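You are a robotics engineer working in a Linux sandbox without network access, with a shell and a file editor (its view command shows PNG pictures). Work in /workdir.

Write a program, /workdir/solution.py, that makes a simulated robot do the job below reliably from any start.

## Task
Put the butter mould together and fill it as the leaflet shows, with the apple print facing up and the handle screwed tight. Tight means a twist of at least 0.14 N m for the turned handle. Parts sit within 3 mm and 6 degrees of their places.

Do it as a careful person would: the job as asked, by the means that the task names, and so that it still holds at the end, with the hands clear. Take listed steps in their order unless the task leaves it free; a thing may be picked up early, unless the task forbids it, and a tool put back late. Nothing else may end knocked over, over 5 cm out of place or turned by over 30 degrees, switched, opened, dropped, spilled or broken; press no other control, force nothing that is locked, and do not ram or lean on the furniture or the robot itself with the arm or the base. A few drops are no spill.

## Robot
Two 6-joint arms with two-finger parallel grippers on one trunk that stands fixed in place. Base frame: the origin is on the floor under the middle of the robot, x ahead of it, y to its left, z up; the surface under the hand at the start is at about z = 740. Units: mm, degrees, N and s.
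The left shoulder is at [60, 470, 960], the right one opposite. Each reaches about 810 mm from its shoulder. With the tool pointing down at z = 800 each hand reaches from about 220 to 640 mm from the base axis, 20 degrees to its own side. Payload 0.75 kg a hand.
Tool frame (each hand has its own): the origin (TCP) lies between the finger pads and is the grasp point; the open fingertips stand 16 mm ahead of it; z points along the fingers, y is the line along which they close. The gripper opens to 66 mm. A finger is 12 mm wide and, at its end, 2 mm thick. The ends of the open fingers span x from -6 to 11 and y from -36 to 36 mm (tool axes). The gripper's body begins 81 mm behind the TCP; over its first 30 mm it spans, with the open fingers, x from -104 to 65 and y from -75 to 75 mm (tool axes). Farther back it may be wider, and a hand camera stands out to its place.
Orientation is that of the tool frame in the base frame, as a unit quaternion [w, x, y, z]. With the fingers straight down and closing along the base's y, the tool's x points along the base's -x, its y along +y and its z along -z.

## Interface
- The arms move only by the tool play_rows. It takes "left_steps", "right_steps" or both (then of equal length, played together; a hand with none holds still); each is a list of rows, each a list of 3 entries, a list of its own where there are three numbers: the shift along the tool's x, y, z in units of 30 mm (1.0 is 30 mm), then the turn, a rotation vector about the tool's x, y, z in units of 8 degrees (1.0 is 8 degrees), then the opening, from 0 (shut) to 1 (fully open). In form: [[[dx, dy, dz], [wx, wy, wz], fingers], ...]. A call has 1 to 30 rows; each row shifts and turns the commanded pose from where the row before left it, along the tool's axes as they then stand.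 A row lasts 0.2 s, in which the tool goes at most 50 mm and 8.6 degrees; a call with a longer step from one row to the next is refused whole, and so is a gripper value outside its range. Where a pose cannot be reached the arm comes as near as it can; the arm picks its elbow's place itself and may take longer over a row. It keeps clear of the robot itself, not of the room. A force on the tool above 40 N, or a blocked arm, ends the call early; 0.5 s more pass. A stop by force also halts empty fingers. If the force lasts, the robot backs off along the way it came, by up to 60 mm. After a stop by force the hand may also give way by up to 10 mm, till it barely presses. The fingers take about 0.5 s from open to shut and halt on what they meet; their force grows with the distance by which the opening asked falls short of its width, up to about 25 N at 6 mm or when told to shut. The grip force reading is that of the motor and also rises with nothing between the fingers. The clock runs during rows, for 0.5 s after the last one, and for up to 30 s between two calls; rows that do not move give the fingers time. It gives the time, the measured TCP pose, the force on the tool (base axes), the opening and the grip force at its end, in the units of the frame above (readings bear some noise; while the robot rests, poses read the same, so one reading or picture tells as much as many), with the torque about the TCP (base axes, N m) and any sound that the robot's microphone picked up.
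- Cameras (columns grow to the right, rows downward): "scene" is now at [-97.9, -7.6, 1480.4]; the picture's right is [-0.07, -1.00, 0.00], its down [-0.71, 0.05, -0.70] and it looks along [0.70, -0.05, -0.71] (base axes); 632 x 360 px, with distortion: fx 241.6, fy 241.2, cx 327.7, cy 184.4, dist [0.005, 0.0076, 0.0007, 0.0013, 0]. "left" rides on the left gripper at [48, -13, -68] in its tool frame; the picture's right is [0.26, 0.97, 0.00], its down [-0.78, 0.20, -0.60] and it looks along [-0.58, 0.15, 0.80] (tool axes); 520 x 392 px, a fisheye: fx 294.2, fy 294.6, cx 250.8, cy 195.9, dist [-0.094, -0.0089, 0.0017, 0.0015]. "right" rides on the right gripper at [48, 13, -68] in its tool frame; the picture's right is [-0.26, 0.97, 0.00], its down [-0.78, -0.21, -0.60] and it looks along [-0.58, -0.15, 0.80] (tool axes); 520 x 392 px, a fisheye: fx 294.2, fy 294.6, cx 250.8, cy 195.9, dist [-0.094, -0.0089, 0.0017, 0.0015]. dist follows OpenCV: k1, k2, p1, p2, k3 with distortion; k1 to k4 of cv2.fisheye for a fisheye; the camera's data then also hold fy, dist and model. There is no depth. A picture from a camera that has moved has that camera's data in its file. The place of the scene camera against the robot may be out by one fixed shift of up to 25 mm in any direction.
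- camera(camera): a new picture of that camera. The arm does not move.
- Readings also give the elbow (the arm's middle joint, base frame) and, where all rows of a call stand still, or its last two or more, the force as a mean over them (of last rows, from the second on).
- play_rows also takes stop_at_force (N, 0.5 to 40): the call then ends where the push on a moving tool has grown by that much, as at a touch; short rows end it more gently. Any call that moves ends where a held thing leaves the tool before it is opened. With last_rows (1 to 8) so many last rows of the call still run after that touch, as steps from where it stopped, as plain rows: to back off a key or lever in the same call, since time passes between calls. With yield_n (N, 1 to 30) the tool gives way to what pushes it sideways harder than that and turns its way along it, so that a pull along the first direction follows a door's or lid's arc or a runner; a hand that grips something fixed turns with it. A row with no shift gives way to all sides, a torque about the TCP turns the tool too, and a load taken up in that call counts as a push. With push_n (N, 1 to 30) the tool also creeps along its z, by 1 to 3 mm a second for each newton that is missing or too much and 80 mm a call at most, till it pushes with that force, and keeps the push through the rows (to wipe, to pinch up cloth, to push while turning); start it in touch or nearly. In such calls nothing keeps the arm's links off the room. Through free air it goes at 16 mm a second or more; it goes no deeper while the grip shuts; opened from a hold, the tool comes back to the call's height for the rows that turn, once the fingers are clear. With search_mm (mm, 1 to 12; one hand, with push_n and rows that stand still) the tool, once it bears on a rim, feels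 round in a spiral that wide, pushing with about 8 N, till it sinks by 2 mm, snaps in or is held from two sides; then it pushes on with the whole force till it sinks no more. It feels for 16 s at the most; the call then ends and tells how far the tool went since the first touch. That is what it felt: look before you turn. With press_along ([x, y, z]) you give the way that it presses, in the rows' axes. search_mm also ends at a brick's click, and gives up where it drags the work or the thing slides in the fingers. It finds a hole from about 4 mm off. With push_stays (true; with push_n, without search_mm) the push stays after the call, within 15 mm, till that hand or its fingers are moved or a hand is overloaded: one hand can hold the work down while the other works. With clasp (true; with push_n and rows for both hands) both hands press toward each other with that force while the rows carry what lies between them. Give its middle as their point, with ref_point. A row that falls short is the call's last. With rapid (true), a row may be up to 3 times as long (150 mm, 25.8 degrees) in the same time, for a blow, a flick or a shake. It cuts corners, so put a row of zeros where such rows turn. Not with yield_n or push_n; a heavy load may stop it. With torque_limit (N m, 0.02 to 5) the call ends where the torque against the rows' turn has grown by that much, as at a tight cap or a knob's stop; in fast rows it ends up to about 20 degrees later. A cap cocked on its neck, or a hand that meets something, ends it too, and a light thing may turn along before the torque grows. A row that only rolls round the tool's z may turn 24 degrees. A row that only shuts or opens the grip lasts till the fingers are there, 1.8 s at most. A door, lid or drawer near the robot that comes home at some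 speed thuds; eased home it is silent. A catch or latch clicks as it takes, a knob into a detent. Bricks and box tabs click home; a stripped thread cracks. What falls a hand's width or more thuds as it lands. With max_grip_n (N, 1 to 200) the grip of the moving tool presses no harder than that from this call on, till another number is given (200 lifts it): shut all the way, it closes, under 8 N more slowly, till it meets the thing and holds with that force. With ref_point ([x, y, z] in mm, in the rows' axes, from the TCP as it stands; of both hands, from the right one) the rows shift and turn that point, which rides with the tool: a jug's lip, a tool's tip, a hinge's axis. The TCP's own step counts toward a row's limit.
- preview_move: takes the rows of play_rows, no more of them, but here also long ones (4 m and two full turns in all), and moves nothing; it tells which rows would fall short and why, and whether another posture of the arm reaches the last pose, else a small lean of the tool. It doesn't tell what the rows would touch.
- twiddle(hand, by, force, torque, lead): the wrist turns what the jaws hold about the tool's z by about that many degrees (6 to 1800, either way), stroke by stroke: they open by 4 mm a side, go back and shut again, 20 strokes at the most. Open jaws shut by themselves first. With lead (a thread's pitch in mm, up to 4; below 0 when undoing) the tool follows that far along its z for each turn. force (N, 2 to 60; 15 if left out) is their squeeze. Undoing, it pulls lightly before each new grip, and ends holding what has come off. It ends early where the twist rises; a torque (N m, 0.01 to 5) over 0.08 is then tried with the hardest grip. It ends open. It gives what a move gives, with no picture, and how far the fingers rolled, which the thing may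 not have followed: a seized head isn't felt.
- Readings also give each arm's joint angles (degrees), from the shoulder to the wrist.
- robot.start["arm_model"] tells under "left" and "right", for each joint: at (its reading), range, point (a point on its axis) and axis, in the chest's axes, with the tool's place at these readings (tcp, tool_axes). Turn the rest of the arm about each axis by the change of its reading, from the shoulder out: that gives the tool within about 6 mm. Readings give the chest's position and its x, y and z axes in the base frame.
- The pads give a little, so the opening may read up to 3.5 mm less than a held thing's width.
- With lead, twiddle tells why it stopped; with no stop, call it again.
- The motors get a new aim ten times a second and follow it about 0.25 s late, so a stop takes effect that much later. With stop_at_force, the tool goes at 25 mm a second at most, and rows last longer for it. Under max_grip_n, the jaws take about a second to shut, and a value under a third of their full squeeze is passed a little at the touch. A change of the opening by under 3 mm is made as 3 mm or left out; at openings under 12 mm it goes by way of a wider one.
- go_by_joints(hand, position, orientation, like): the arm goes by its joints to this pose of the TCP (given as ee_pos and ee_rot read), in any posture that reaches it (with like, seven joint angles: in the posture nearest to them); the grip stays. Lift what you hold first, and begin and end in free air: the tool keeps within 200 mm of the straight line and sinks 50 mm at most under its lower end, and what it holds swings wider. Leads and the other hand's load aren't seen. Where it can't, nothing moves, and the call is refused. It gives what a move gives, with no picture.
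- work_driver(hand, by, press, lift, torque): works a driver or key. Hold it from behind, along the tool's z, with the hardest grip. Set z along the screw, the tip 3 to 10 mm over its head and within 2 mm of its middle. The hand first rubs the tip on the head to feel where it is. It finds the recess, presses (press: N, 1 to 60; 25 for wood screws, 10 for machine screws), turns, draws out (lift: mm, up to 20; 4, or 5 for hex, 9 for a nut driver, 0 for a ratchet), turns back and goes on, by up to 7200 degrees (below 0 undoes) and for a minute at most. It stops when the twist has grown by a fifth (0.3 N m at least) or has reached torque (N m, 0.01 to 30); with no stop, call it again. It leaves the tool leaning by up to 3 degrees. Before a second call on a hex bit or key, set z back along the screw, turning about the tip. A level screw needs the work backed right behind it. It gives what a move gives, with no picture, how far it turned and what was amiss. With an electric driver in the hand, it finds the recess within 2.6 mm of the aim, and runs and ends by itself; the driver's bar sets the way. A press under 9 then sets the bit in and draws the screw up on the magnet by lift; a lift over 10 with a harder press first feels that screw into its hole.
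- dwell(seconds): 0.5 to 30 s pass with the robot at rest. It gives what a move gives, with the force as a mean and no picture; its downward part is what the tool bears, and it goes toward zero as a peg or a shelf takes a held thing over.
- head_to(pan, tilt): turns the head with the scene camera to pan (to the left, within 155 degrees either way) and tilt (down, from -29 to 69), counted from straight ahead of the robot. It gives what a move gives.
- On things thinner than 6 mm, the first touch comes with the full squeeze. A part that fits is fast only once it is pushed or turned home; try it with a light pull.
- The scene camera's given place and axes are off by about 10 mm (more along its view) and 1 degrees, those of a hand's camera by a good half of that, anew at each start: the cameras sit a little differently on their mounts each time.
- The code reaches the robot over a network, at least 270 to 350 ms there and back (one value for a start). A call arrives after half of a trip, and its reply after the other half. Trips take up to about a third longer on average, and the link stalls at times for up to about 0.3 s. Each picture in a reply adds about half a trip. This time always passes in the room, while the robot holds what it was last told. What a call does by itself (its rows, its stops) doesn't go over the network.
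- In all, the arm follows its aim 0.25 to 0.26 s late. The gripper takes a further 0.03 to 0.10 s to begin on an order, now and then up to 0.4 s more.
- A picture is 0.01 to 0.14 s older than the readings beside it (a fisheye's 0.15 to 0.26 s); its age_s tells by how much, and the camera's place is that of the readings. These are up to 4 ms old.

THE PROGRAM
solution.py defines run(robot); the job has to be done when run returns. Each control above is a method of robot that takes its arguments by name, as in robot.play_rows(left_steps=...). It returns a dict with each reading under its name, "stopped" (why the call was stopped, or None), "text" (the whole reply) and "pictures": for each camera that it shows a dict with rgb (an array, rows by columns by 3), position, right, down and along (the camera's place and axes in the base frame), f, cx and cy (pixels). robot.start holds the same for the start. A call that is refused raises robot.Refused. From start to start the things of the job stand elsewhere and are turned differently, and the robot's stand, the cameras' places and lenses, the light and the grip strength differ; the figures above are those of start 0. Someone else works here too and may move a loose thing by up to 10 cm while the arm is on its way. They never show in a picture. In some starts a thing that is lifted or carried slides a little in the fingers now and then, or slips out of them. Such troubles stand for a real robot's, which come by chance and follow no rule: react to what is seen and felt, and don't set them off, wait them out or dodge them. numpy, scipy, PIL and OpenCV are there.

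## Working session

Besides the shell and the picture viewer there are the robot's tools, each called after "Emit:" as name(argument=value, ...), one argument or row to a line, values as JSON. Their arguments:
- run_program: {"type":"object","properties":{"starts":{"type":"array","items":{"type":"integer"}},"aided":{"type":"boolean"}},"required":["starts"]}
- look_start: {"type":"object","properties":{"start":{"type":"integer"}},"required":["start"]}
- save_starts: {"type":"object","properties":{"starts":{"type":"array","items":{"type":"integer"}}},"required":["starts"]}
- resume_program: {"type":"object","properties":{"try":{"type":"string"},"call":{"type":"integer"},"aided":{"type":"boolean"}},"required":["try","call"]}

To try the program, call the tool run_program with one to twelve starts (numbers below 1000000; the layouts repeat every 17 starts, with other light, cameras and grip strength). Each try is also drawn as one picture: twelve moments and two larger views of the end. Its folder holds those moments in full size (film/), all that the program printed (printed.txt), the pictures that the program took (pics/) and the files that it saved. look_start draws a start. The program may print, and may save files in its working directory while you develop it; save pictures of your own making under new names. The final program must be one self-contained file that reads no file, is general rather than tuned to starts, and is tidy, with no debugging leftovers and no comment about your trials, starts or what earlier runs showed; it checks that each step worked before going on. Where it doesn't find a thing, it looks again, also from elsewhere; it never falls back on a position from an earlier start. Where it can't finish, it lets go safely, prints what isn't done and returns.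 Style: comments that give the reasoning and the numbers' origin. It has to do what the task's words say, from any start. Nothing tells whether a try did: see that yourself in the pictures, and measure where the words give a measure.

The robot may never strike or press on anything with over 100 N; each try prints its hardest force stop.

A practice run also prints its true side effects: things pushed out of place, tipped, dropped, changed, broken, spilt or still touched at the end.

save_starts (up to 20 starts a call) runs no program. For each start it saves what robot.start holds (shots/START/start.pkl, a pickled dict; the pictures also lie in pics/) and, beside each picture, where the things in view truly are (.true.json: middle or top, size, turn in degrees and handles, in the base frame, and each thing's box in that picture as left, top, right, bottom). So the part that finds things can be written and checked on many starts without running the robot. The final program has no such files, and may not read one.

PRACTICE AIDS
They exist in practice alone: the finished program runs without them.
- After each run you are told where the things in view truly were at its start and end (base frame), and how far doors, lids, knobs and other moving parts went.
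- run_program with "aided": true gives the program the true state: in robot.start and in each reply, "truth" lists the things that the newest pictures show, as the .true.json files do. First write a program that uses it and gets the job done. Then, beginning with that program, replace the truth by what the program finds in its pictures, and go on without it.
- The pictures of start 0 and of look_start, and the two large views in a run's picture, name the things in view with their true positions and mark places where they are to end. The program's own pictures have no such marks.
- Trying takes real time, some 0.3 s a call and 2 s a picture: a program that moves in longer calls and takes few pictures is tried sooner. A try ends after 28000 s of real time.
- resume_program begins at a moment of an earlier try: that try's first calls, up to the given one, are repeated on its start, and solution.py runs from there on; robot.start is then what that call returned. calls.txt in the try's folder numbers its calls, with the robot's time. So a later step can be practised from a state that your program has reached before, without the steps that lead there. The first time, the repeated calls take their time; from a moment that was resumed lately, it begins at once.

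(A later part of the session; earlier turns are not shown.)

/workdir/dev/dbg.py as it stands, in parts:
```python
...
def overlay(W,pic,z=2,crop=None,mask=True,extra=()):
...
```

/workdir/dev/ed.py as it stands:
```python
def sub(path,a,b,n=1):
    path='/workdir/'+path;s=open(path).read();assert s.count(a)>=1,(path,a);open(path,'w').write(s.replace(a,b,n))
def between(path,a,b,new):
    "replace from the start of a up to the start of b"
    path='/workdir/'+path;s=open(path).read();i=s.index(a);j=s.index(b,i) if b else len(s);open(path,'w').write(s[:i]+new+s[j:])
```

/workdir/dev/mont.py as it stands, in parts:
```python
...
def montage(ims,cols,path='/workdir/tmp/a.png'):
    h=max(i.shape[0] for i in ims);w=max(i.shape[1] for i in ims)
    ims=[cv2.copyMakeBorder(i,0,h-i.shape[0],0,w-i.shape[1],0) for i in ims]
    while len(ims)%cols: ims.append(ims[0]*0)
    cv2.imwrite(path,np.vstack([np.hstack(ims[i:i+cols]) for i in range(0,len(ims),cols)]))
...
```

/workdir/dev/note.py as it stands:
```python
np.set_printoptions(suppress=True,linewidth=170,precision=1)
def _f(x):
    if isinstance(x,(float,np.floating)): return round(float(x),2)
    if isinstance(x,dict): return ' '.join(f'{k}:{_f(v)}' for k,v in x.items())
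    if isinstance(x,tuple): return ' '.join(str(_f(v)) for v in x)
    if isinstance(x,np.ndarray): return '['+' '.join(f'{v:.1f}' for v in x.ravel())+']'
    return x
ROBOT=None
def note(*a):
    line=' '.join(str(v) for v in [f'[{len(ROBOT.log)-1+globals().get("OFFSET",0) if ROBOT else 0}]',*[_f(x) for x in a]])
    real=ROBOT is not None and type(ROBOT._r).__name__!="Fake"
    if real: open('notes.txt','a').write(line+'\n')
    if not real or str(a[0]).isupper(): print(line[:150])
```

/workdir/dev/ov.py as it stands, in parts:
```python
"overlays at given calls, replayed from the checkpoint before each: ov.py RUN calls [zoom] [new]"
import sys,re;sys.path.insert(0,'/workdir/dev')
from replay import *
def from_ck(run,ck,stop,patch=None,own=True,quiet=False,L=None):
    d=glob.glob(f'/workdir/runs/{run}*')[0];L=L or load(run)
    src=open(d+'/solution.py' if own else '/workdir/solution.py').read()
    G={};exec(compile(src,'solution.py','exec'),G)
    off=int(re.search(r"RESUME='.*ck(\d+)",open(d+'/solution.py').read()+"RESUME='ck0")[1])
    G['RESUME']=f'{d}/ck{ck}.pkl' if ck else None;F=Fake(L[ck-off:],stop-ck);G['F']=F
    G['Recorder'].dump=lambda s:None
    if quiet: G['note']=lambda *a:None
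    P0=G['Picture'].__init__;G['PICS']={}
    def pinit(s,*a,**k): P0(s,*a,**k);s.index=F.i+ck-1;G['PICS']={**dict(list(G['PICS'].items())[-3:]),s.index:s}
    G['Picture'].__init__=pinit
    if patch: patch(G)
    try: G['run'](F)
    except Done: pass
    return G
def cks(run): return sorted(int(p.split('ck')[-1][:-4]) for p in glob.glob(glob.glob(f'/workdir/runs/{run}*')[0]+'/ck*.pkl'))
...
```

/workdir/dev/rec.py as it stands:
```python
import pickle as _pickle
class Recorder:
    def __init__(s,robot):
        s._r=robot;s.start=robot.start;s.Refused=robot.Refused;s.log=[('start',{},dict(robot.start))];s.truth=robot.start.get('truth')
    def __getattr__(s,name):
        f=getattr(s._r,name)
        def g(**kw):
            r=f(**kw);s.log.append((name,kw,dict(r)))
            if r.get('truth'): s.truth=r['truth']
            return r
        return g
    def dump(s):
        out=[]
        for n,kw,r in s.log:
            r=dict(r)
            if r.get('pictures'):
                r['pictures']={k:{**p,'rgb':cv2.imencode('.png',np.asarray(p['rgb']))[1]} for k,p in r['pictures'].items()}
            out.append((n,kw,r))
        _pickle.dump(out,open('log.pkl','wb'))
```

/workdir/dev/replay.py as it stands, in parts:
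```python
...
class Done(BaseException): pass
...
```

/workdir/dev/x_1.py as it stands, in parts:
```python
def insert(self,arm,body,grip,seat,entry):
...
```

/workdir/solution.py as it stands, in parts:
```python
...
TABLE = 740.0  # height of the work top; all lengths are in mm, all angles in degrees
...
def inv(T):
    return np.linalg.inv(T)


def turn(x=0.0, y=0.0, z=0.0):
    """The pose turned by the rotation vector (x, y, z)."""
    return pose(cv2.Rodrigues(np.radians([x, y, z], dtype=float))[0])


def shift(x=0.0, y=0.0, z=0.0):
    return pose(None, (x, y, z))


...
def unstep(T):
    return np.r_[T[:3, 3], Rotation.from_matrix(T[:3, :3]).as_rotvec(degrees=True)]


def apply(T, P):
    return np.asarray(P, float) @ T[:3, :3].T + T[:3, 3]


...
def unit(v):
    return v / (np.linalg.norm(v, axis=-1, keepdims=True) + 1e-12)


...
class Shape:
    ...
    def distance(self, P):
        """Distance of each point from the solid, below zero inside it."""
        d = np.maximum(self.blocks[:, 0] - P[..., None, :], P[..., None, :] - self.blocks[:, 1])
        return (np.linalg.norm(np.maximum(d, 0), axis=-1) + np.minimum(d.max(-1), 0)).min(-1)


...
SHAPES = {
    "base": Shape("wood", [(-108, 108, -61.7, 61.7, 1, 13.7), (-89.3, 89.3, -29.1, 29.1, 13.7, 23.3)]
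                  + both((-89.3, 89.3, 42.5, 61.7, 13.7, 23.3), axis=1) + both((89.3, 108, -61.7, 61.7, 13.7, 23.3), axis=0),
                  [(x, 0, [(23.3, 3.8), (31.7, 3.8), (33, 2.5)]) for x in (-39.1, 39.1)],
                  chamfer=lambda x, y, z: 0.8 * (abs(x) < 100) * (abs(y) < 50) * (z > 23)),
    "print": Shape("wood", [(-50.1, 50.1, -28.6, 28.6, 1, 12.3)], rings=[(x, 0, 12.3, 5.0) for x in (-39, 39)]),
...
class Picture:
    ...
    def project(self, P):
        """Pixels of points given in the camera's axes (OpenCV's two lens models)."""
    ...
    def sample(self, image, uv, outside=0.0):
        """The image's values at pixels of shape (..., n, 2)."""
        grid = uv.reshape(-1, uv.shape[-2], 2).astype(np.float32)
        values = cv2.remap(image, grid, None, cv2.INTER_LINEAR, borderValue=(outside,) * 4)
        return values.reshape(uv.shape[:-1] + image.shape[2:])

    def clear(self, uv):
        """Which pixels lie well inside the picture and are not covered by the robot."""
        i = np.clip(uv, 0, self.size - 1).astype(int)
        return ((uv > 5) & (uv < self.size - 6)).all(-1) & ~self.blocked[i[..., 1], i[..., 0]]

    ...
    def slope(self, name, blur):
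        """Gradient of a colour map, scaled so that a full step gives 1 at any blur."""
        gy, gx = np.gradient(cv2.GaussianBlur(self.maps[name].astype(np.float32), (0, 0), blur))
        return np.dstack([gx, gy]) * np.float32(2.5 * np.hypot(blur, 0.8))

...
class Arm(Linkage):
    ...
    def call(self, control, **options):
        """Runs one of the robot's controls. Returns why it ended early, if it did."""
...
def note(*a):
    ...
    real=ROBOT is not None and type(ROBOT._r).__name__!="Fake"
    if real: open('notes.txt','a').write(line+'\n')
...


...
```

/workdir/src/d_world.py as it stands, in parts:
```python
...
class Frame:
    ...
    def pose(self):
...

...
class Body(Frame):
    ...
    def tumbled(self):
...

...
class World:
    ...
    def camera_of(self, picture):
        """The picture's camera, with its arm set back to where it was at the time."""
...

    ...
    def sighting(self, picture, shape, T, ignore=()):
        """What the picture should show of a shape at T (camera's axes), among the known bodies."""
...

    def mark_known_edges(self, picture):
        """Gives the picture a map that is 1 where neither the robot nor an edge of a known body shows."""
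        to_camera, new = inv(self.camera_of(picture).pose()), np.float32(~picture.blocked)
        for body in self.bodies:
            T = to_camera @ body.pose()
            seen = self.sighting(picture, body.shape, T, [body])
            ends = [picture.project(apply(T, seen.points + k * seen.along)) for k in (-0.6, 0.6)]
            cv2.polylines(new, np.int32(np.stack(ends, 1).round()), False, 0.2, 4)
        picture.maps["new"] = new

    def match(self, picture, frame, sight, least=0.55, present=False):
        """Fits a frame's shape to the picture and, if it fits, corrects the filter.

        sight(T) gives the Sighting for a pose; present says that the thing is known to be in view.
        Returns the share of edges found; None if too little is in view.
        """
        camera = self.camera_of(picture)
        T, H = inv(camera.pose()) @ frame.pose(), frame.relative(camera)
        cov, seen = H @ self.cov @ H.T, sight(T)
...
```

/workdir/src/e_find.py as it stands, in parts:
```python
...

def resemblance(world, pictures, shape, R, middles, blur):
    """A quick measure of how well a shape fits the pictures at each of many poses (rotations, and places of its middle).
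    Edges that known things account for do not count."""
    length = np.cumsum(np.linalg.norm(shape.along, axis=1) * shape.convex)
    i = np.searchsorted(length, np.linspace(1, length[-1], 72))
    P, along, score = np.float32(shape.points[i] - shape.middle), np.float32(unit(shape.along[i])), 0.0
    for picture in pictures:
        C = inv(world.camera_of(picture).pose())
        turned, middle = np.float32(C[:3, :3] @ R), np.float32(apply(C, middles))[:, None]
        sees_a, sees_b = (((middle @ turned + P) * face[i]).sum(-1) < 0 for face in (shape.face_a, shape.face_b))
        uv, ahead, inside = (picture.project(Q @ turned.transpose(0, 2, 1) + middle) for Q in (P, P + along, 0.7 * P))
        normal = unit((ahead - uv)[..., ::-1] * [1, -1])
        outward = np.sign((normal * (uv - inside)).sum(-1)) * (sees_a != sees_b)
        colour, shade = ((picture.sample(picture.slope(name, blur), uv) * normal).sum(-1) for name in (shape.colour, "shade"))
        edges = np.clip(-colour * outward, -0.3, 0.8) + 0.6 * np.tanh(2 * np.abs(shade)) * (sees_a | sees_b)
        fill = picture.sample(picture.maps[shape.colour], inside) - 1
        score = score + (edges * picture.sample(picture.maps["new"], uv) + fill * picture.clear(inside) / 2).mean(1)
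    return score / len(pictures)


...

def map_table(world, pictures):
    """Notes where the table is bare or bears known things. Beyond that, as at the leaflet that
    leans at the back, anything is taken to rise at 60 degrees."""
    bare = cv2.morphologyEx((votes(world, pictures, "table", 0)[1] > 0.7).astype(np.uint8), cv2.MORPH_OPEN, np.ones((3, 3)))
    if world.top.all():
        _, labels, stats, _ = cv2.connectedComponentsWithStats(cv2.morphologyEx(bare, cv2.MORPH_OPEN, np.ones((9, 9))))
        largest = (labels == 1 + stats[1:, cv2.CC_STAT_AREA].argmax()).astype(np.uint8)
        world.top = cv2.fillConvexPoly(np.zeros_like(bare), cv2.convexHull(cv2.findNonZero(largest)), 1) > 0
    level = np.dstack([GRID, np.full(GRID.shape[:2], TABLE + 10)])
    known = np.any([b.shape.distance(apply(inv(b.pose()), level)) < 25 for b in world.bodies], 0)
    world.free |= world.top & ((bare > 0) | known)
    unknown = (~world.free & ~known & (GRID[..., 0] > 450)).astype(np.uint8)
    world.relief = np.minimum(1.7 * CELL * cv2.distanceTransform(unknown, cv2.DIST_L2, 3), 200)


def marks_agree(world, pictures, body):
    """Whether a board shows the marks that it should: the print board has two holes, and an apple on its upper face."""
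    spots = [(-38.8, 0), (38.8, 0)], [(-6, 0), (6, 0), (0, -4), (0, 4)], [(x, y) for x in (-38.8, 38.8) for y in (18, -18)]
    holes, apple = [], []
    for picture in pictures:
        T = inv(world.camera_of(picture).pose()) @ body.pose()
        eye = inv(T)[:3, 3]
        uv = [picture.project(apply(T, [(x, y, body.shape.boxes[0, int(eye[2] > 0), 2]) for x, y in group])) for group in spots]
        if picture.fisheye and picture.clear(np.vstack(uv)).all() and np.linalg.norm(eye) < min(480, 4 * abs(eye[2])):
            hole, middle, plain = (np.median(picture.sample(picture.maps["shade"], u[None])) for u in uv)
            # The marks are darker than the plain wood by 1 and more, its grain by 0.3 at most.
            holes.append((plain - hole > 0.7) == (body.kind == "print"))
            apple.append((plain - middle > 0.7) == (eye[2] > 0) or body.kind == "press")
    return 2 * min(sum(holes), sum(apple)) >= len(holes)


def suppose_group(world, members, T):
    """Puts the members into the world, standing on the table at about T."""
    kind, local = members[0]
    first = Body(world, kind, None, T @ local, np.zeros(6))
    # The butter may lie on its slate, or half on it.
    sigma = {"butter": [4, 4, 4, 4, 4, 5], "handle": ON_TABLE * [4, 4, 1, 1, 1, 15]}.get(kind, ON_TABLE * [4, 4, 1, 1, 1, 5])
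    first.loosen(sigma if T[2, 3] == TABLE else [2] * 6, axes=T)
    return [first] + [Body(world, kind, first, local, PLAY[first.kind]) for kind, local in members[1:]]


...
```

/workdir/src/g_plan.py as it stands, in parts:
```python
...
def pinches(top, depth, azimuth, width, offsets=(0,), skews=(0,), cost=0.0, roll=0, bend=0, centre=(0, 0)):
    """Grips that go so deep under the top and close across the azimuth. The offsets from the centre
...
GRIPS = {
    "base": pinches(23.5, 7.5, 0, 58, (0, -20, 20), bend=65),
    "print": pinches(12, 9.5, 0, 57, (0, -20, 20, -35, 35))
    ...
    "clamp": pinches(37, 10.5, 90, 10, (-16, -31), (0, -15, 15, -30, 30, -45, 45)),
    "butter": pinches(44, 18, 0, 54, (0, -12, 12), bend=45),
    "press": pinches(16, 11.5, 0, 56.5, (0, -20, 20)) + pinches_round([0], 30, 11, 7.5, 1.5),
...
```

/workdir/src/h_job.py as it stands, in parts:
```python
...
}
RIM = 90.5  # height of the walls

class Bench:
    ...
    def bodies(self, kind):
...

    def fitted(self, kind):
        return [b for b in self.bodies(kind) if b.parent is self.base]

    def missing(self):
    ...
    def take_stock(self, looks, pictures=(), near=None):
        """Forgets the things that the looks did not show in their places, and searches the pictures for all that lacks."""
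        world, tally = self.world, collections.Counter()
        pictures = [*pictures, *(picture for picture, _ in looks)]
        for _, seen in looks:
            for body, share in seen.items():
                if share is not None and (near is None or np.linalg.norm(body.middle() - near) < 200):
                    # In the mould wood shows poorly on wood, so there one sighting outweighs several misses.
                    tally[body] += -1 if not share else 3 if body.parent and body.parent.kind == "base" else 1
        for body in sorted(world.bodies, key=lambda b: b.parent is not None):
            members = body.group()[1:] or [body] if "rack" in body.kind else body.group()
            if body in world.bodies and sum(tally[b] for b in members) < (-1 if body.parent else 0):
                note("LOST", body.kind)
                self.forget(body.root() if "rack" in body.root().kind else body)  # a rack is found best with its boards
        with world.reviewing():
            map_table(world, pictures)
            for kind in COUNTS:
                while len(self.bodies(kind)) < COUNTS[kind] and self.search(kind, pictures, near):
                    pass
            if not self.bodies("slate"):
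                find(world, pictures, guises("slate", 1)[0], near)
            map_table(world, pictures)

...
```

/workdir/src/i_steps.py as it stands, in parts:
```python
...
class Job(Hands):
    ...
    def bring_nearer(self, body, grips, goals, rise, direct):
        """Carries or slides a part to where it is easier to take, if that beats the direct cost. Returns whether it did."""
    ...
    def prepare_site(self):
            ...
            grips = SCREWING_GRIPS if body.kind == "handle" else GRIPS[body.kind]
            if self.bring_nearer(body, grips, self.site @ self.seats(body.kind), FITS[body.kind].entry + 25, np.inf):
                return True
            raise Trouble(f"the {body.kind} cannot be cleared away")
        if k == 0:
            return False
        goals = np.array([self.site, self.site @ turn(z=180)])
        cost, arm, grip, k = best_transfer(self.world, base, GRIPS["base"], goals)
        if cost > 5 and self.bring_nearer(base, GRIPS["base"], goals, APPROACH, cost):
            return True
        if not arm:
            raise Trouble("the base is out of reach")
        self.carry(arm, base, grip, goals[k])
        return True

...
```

```bash
cd /workdir && cat > /tmp/e.py <<'EOF'
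import sys;sys.path.insert(0,'/workdir/dev')
from ed import *
between('src/e_find.py','def marks_agree(','def suppose_group(','''def marks_agree(world, pictures, body):
    """Whether a board shows the marks that it should. The print board has two holes, and an apple on its upper
    face; the pressing board has its screw there."""
    (_, _, bottom), (_, _, top) = body.shape.boxes[0]
    middle = [(x, y, z) for x in (-2, 0, 2) for y in (-2, 0, 2) for z in np.linspace(0, body.shape.high[2] - top, 8)]
    spots, verdicts = ([(-38.8, 0, 0), (38.8, 0, 0)], middle, [(x, y, 0) for x in (-38.8, 38.8) for y in (18, -18)]), []
    for picture in pictures:
        T = inv(world.camera_of(picture).pose()) @ body.pose()
        eye = inv(T)[:3, 3]
        uv = [picture.project(apply(T @ (shift(z=top) if eye[2] > 0 else shift(z=bottom) @ turn(x=180)), P)) for P in spots]
        if picture.fisheye and picture.clear(np.vstack(uv)).all() and np.linalg.norm(eye) < min(480, 4 * abs(eye[2])):
            holes, mark, plain = (picture.sample(picture.maps["shade"], u[None]) for u in uv)
            # The marks differ from the plain wood by 1 and more, its grain by 0.3 at most.
            verdicts.append((np.median(plain) - holes.mean() > 0.7) == (body.kind == "print")
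                            and (np.abs(mark - np.median(plain)).max() > 0.7) == (eye[2] > 0))
    return 2 * sum(verdicts) >= max(len(verdicts), body.tumbled())


''')
between('src/e_find.py','def resemblance(','def map_table(','''class Surroundings:
    """The known things round a place, as maps with cells of 1 mm, and the nearest pictures of it."""

    SIZE = 500

    def __init__(self, world, pictures, place):
        self.corner, self.heights = place[:2] - self.SIZE / 2, np.full((self.SIZE,) * 2, TABLE, np.float32)
        for body in world.bodies:
            for block in body.shape.blocks:
                P = apply(body.pose(), list(itertools.product(*block.T)))
                hull = cv2.convexHull(np.int32(P[:, :2] - self.corner)[:, ::-1].copy())
                self.heights = np.maximum(self.heights, cv2.fillConvexPoly(np.zeros_like(self.heights), hull, P[:, 2].max()))
        nearest = sorted(pictures, key=lambda p: np.linalg.norm(world.camera_of(p).pose()[:3, 3] - place))[:4]
        self.views = [(p, T, world.unexplained(p), self.shadow(T[:3, 3])) for p in nearest for T in [world.camera_of(p).pose()]]

    def shadow(self, eye):
        """The height under which each cell is hidden from an eye."""
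        heights, (x, y) = self.heights.copy(), eye[:2] - self.corner
        for k in np.linspace(1.02, 2, 70):
            cast = cv2.warpAffine(self.heights, np.array([[k, 0, (1 - k) * y], [0, k, (1 - k) * x]]), heights.shape, flags=cv2.INTER_NEAREST)
            heights = np.maximum(heights, eye[2] + k * (cast - eye[2]))
        return heights

    def under(self, heights, P):
        i = np.clip(P[..., :2] - self.corner, 0, self.SIZE - 1).astype(int)
        return heights[i[..., 0], i[..., 1]]

    def resting(self, shape, R, places):
        """Where the middle of a shape comes to rest when it is let down over each place, turned by each R."""
        P = np.float32(shape.skin[shape.distance(shape.skin) > -2.5] - shape.middle) @ np.float32(R).transpose(0, 2, 1)
        return np.c_[places[:, :2], (self.under(self.heights, P[..., :2] + places[:, None, :2]) - P[..., 2]).max(1) + 2]

    def resemblance(self, shape, R, middles, blur):
        """A quick measure of how well a shape fits the pictures at each of many poses."""
        length = np.cumsum(np.linalg.norm(shape.along, axis=1) * shape.convex)
        i = np.searchsorted(length, np.linspace(1, length[-1], 72))
        offset, along, face_a, face_b = (np.float32(v[i]) @ np.float32(R).transpose(0, 2, 1) for v in
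                                         (shape.points - shape.middle, unit(shape.along), shape.face_a, shape.face_b))
        P, score = offset + np.float32(middles)[:, None], 0.0
        for picture, camera, unexplained, shadow in self.views:
            view = P - np.float32(camera[:3, 3])
            sees_a, sees_b = (view * face_a).sum(-1) < 0, (view * face_b).sum(-1) < 0
            uv, ahead, inside = (picture.project(Q @ np.float32(camera[:3, :3])) for Q in (view, view + along, view - 0.3 * offset))
            normal = unit((ahead - uv)[..., ::-1] * [1, -1])
            outward = np.sign((normal * (uv - inside)).sum(-1)) * (sees_a != sees_b)
            colour, shade = ((picture.sample(picture.slope(name, blur), uv) * normal).sum(-1) for name in (shape.colour, "shade"))
            edges = np.clip(-colour * outward, -0.3, 0.8) + 0.6 * shape.inner * 2 * np.tanh(2 * np.abs(shade))
            fill = (picture.sample(picture.maps[shape.colour], inside) - 0.85) * picture.clear(inside)
            visible = (sees_a | sees_b) & (P[..., 2] > self.under(shadow, P) - 3)
            score = score + ((edges * picture.sample(unexplained, uv) + fill * picture.clear(uv) / 2) * visible).mean(1)
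        return score / len(self.views)


def tumbles(world, pictures, kind, T):
    """Poses in which a part that fell from about T may lie, on or against the known things.

    Many random poses are let tip until they rest; the likeliest are then varied, each by itself.
    """
    def varied(R, sigma):
        return Rotation.from_rotvec(random.normal(size=(len(R), 3)) * sigma, degrees=True).as_matrix() @ R

    shape, random, start, found = SHAPES[kind], world.random, apply(T, SHAPES[kind].middle), []
    around = Surroundings(world, pictures, start)
    # Poses to draw from, each with its scatter in shift and in turn: as the part fell, rolled over, or in line with the mould.
    draws = [(T, 20, [5, 5, 20]), (T, 20, [5, 5, 20]), (T, 40, [5, 5, 25]), (T, 30, 100), (T, 30, 100), (T, 55, 100)]
    draws += [(b.pose(), [12, 1.5, 0], [40, 40, 2]) for b in world.bodies if b.kind == "base" and np.linalg.norm(b.middle() - start) < 200]
    for U, scatter, spin in draws:
        R = U[:3, :3] @ varied(np.tile(np.eye(3), (4000, 1, 1)), spin)
        middles = around.resting(shape, R, apply(U, shape.middle + random.normal(size=(len(R), 3)) * scatter))
        for sigma in np.geomspace(25, 2, 14):
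            other = varied(R, [sigma, sigma, 0])
            there = around.resting(shape, other, middles)
            lower = there[:, 2] < middles[:, 2]
            R[lower], middles[lower] = other[lower], there[lower]
        best = np.argsort(-around.resemblance(shape, R, middles, 4))[:20]
        found.append((R[best], middles[best]))
    R, middles = map(np.concatenate, zip(*found))
    for size in np.geomspace(5, 0.7, 12):
        sigma = size * (np.arange(24 * len(R)) % 24 > 0)[:, None]  # the first of each 24 stays as it is
        R = varied(R.repeat(24, 0), sigma)
        middles = around.resting(shape, R, middles.repeat(24, 0) + random.normal(size=(len(R), 3)) * sigma)
        score = around.resemblance(shape, R, middles, 4 if size > 3 else 2 if size > 1.2 else 1)
        best = score.reshape(-1, 24).argmax(1) + np.arange(0, len(R), 24)
        R, middles, score = R[best], middles[best], score[best]
    for _ in range(5):
        k = score.argmax()
        note("tumble", kind, score[k], middles[k], unstep(pose(R[k]))[3:])
        poses = [pose(R[k], middles[k]) @ shift(*-shape.middle)]
        if kind in ("print", "press", "butter"):  # these look the same either way up, but for the boards' marks
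            poses.append(poses[0] @ shift(z=shape.boxes[0, :, 2].sum()) @ turn(x=180))
        if score[k] > 0.05:
            yield sorted(poses, key=lambda U: -U[2, 2])[:1 if kind == "butter" else 2]
        score[(np.linalg.norm(middles - middles[k], axis=1) < 5) & (np.abs((R * R[k]).sum(1)).min(1) > 0.99)] = -1


''')
between('src/d_world.py','    def mark_known_edges(','    def match(self, picture','''    def unexplained(self, picture):
        """A map that is 1 where the picture shows neither the robot nor an edge of a known body."""
        to_camera, weights = inv(self.camera_of(picture).pose()), np.float32(~picture.blocked)
        for body in self.bodies:
            T = to_camera @ body.pose()
            seen = self.sighting(picture, body.shape, T, [body])
            ends = [picture.project(apply(T, seen.points + k * seen.along)) for k in (-0.6, 0.6)]
            cv2.polylines(weights, np.int32(np.stack(ends, 1).round()), False, 0.2, 4)
        return weights

''')
sub('src/h_job.py','''            if body in world.bodies and sum(tally[b] for b in members) < (-1 if body.parent else 0):
''','''            shut_in = body in self.fitted(body.kind) and any(tally[b] > 0 for b in self.fitted(SHUT_IN_BY.get(body.kind)))
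            if body in world.bodies and not shut_in and sum(tally[b] for b in members) < (-1 if body.parent else 0):
''')
sub('src/h_job.py','''        return [b for b in self.bodies(kind) if b.parent is self.base]
''','''        return [b for b in self.bodies(kind) if b.parent in self.bodies("base")]
''')
sub('src/h_job.py','''RIM = 90.5''','''SHUT_IN_BY = {"print": "side", "side": "clamp", "end": "clamp", "butter": "press", "press": "handle"}
RIM = 90.5''')
sub('src/g_plan.py','(0, -20, 20), bend=65)','(0, -20, 20), bend=70)')
sub('src/i_steps.py','if cost > 5 and self.bring_nearer(base','if cost > 4 and self.bring_nearer(base')
sub('src/g_plan.py','''    "butter": pinches(44, 18, 0, 54, (0, -12, 12), bend=45),''','''    "butter": pinches(44, 18, 0, 54, (0, -12, 12), bend=45) + pinches(44, 13, 0, 54, (0, -22, 22, -32, 32), cost=2.0),''')
EOF
python /tmp/e.py && sh dev/b.sh && cat > dev/tf.py <<'EOF'
"test the finder of fallen parts on logged runs: tf.py RUN:call(last picture) ..."
import sys;sys.path.insert(0,'/workdir/dev')
from ov import *
ims=[]
for arg in sys.argv[1:]:
    run,last=arg.split(':');last=int(last)
    def patch(G):
        def ts(s,looks,pictures=(),near=None): G['J']=s;G['P']=[p for p,_ in looks];G['near']=near;raise Done()
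        def se(s,kind,pictures,near): G['J']=s;G['P']=pictures;G['near']=near;raise Done()
        if G['F'].L[last-ck][0]=='camera':
            t0,s0=G['Bench'].take_stock,G['Bench'].search
            G['Bench'].take_stock=lambda s,*a,**k:(ts if G['F'].i>last-ck else t0)(s,*a,**k)
            G['Bench'].search=lambda s,*a,**k:(se if G['F'].i>last-ck else s0)(s,*a,**k)
        f0=G['Bench'].forget
        def fg(s,b): G['LOSTAT']=b.kind,b.pose();f0(s,b)
        G['Bench'].forget=fg
    ck=max(c for c in cks(run) if c<last);G=from_ck(run,ck,last+3,patch,True,True)
    H={};exec(open('/workdir/solution.py').read(),H)
    exec(open('/workdir/src/e_find.py').read(),G)
    G['World'].unexplained=H['World'].unexplained;G['Body'].tumbled=H['Body'].tumbled
    c0=G['credit'];log=[]
    def credit(*a): s=c0(*a);log.append('=%.2f'%s);return s
    G['credit']=credit;G['note']=lambda *a:a[0]=='tumble' and log.append('t%.2f'%a[2])
    J,P=G['J'],G['P'];W=J.world;kind,T=G['LOSTAT'];W.lost={kind:T};t=time.time()
    b=G['find'](W,P,[(kind,np.eye(4))],G['near']);print(arg,kind,'%.0fs'%(time.time()-t),' '.join(log),b and (b[0].middle().round(),b[0].pose()[2,:3].round(2)),flush=True)
    W.bodies=b or []
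    ims+=[overlay(W,p,0.6,mask=False) for p in P[:2]]
montage(ims,4)
EOF
grep -h -B1 -A1 "TROUBLE dropped" runs/037*/notes.txt | grep -v -- '--' | cut -c1-100
```

```text
[180] FORCED print [34.2 47.1 52.4 -0.5 0.2 19.1]
[184] TROUBLE dropped
[192] tumble print 0.43 [245.2 -0.8 772.1] [4.0 -1.2 123.6]
[437] FORCED butter [17.9 34.0 89.7 -0.2 -0.1 31.5]
[441] TROUBLE dropped
[449] tumble butter 0.38 [338.0 -26.3 853.4] [1.1 -0.6 -41.7]
[491] FORCED press [-12.2 -6.5 48.9 1.4 0.3 20.7]
[495] TROUBLE dropped
[503] tumble press 0.25 [292.5 -11.4 845.9] [2.0 0.8 -53.7]
[92] FORCED print [34.8 -2.7 34.1 0.2 1.1 -10.7]
[97] TROUBLE dropped
[105] tumble print 0.31 [349.2 -46.4 777.3] [-2.8 -21.1 138.0]
[361] FORCED butter [23.0 21.5 101.5 -0.2 -0.3 -6.5]
[365] TROUBLE dropped
[373] tumble butter 0.2 [320.2 -24.8 833.5] [74.6 -67.4 12.9]
[148] FORCED print [-10.8 57.5 52.5 -0.9 0.2 23.1]
[153] TROUBLE dropped
[161] tumble print 0.37 [248.6 -49.5 771.2] [2.9 1.2 128.4]
[391] FORCED butter [-1.3 -0.3 95.7 0.2 0.4 -24.3]
[396] TROUBLE dropped
[404] tumble butter 0.32 [301.1 -25.1 853.4] [0.2 -0.3 81.8]
[451] FORCED press [31.1 62.2 53.8 1.5 0.4 35.9]
[456] TROUBLE dropped
[464] tumble press 0.33 [490.5 86.5 761.7] [6.5 4.6 -56.4]
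[106] FORCED print [-54.0 -17.2 52.0 0.5 -0.3 14.5]
[110] TROUBLE dropped
[118] tumble print 0.39 [269.4 26.1 776.0] [-5.0 -13.1 117.1]
[401] FORCED butter [53.5 -13.2 92.1 0.7 -1.3 22.4]
[405] TROUBLE dropped
[413] tumble butter 0.34 [306.7 -70.0 861.8] [154.2 -76.2 9.2]
[470] FORCED press [27.0 30.7 49.5 1.5 0.5 -13.5]
[475] TROUBLE dropped
[483] tumble press 0.42 [340.1 -40.8 853.1] [-8.3 3.0 92.9]
```

```bash
cd /workdir/dev && python tf.py 037_start48:373 037_start47:503 037_start47:581 034_start32:379 037_start48:105 037_start50:413 037_start50:483 037_start49:161
```

```text
037_start48:373 butter 9s t0.10 =0.00 t0.09 =0.25 t0.08 =0.80 t0.08 =0.29 t0.08 =0.77 (array([323., -24., 820.]), array([-0.5,  0. ,  0.9]))
037_start47:503 press 10s =0.00 =0.00 =0.00 =0.00 =0.00 =0.00 t0.31 =0.79 =0.41 t0.30 =0.80 =0.41 t0.27 =0.20 =0.41 t0.27 =0.22 =0.11 t0.27 =0.18 =0.20 (array([291., -11., 847.]), array([0., 0., 1.]))Traceback (most recent call last):
  File "/workdir/dev/tf.py", line 24, in <module>
    J,P=G['J'],G['P'];W=J.world;kind,T=G['LOSTAT'];W.lost={kind:T};t=time.time()
                                       ~^^^^^^^^^^
KeyError: 'LOSTAT'
```

View /workdir/tmp/a.png

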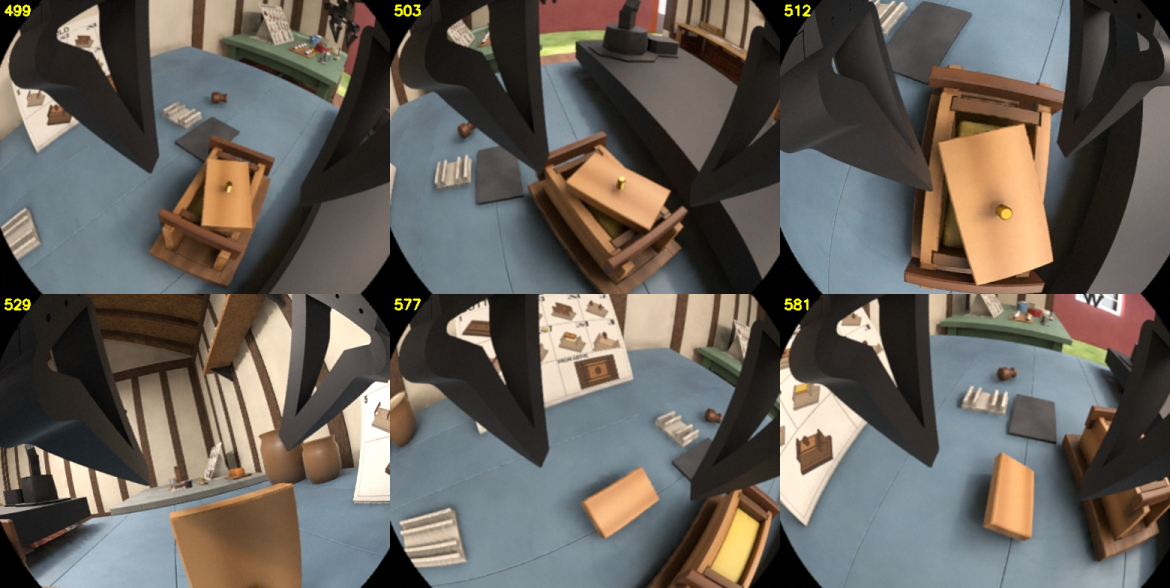

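```bash
cd /workdir && ls && ls src dev && wc -l src/* && cat dev/b.sh && cat dev/build.py
```

```text
__pycache__
ck60.pkl
ck80.pkl
dev
pics
runs
shots
solution.py
src
start0
tmp
dev:
b.sh
ba.py
ba2.py
build.py
cal1.py
cal2.py
cl.py
cl2.py
crops.py
dbg.py
ed.py
f1.py
fing.py
fr1.py
fz.py
fz2.py
hb.py
hc.py
hr.py
hx.py
jl.py
k1.py
k2.py
kin.py
kin0.py
lay.py
lk.py
ls.py
models0.py
mont.py
n.sh
note.py
ov.py
p1.py
p2.py
raw.py
rec.py
rect.py
replay.py
rp.py
show.py
sl.py
sol.py
sv.py
t1.py
t2.py
t3.py
t4.py
t5.py
t6.py
t7.py
t8.py
t9.py
tf.py
vis0.py
x_1.py
x_2.py
x_3.py
x_4.py
x_5.py
x_6.py
x_7.py
x_8.py
x_band.py
x_survey.py
x_truth.py
xlib.py

src:
a_geometry.py
b_shapes.py
c_vision.py
d_world.py
e_find.py
f_arm.py
g_plan.py
h_job.py
i_steps.py
   128 src/a_geometry.py
   175 src/b_shapes.py
   160 src/c_vision.py
   306 src/d_world.py
   279 src/e_find.py
   181 src/f_arm.py
   243 src/g_plan.py
   519 src/h_job.py
   242 src/i_steps.py
  2233 total
cd /workdir && python dev/build.py dev/rec.py dev/note.py dev/x_4.py && python -m py_compile solution.py
import glob,sys
parts=sorted(glob.glob('/workdir/src/[a-y]_*.py'))
s=''.join(open(p).read() for p in parts).rstrip()+'\n'
open('/workdir/dev/sol.py','w').write(s+'\n\n'+open('/workdir/dev/note.py').read())
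extra=''.join('\n\n'+open(a).read() for a in sys.argv[1:])
open('/workdir/solution.py','w').write(s+extra)
```

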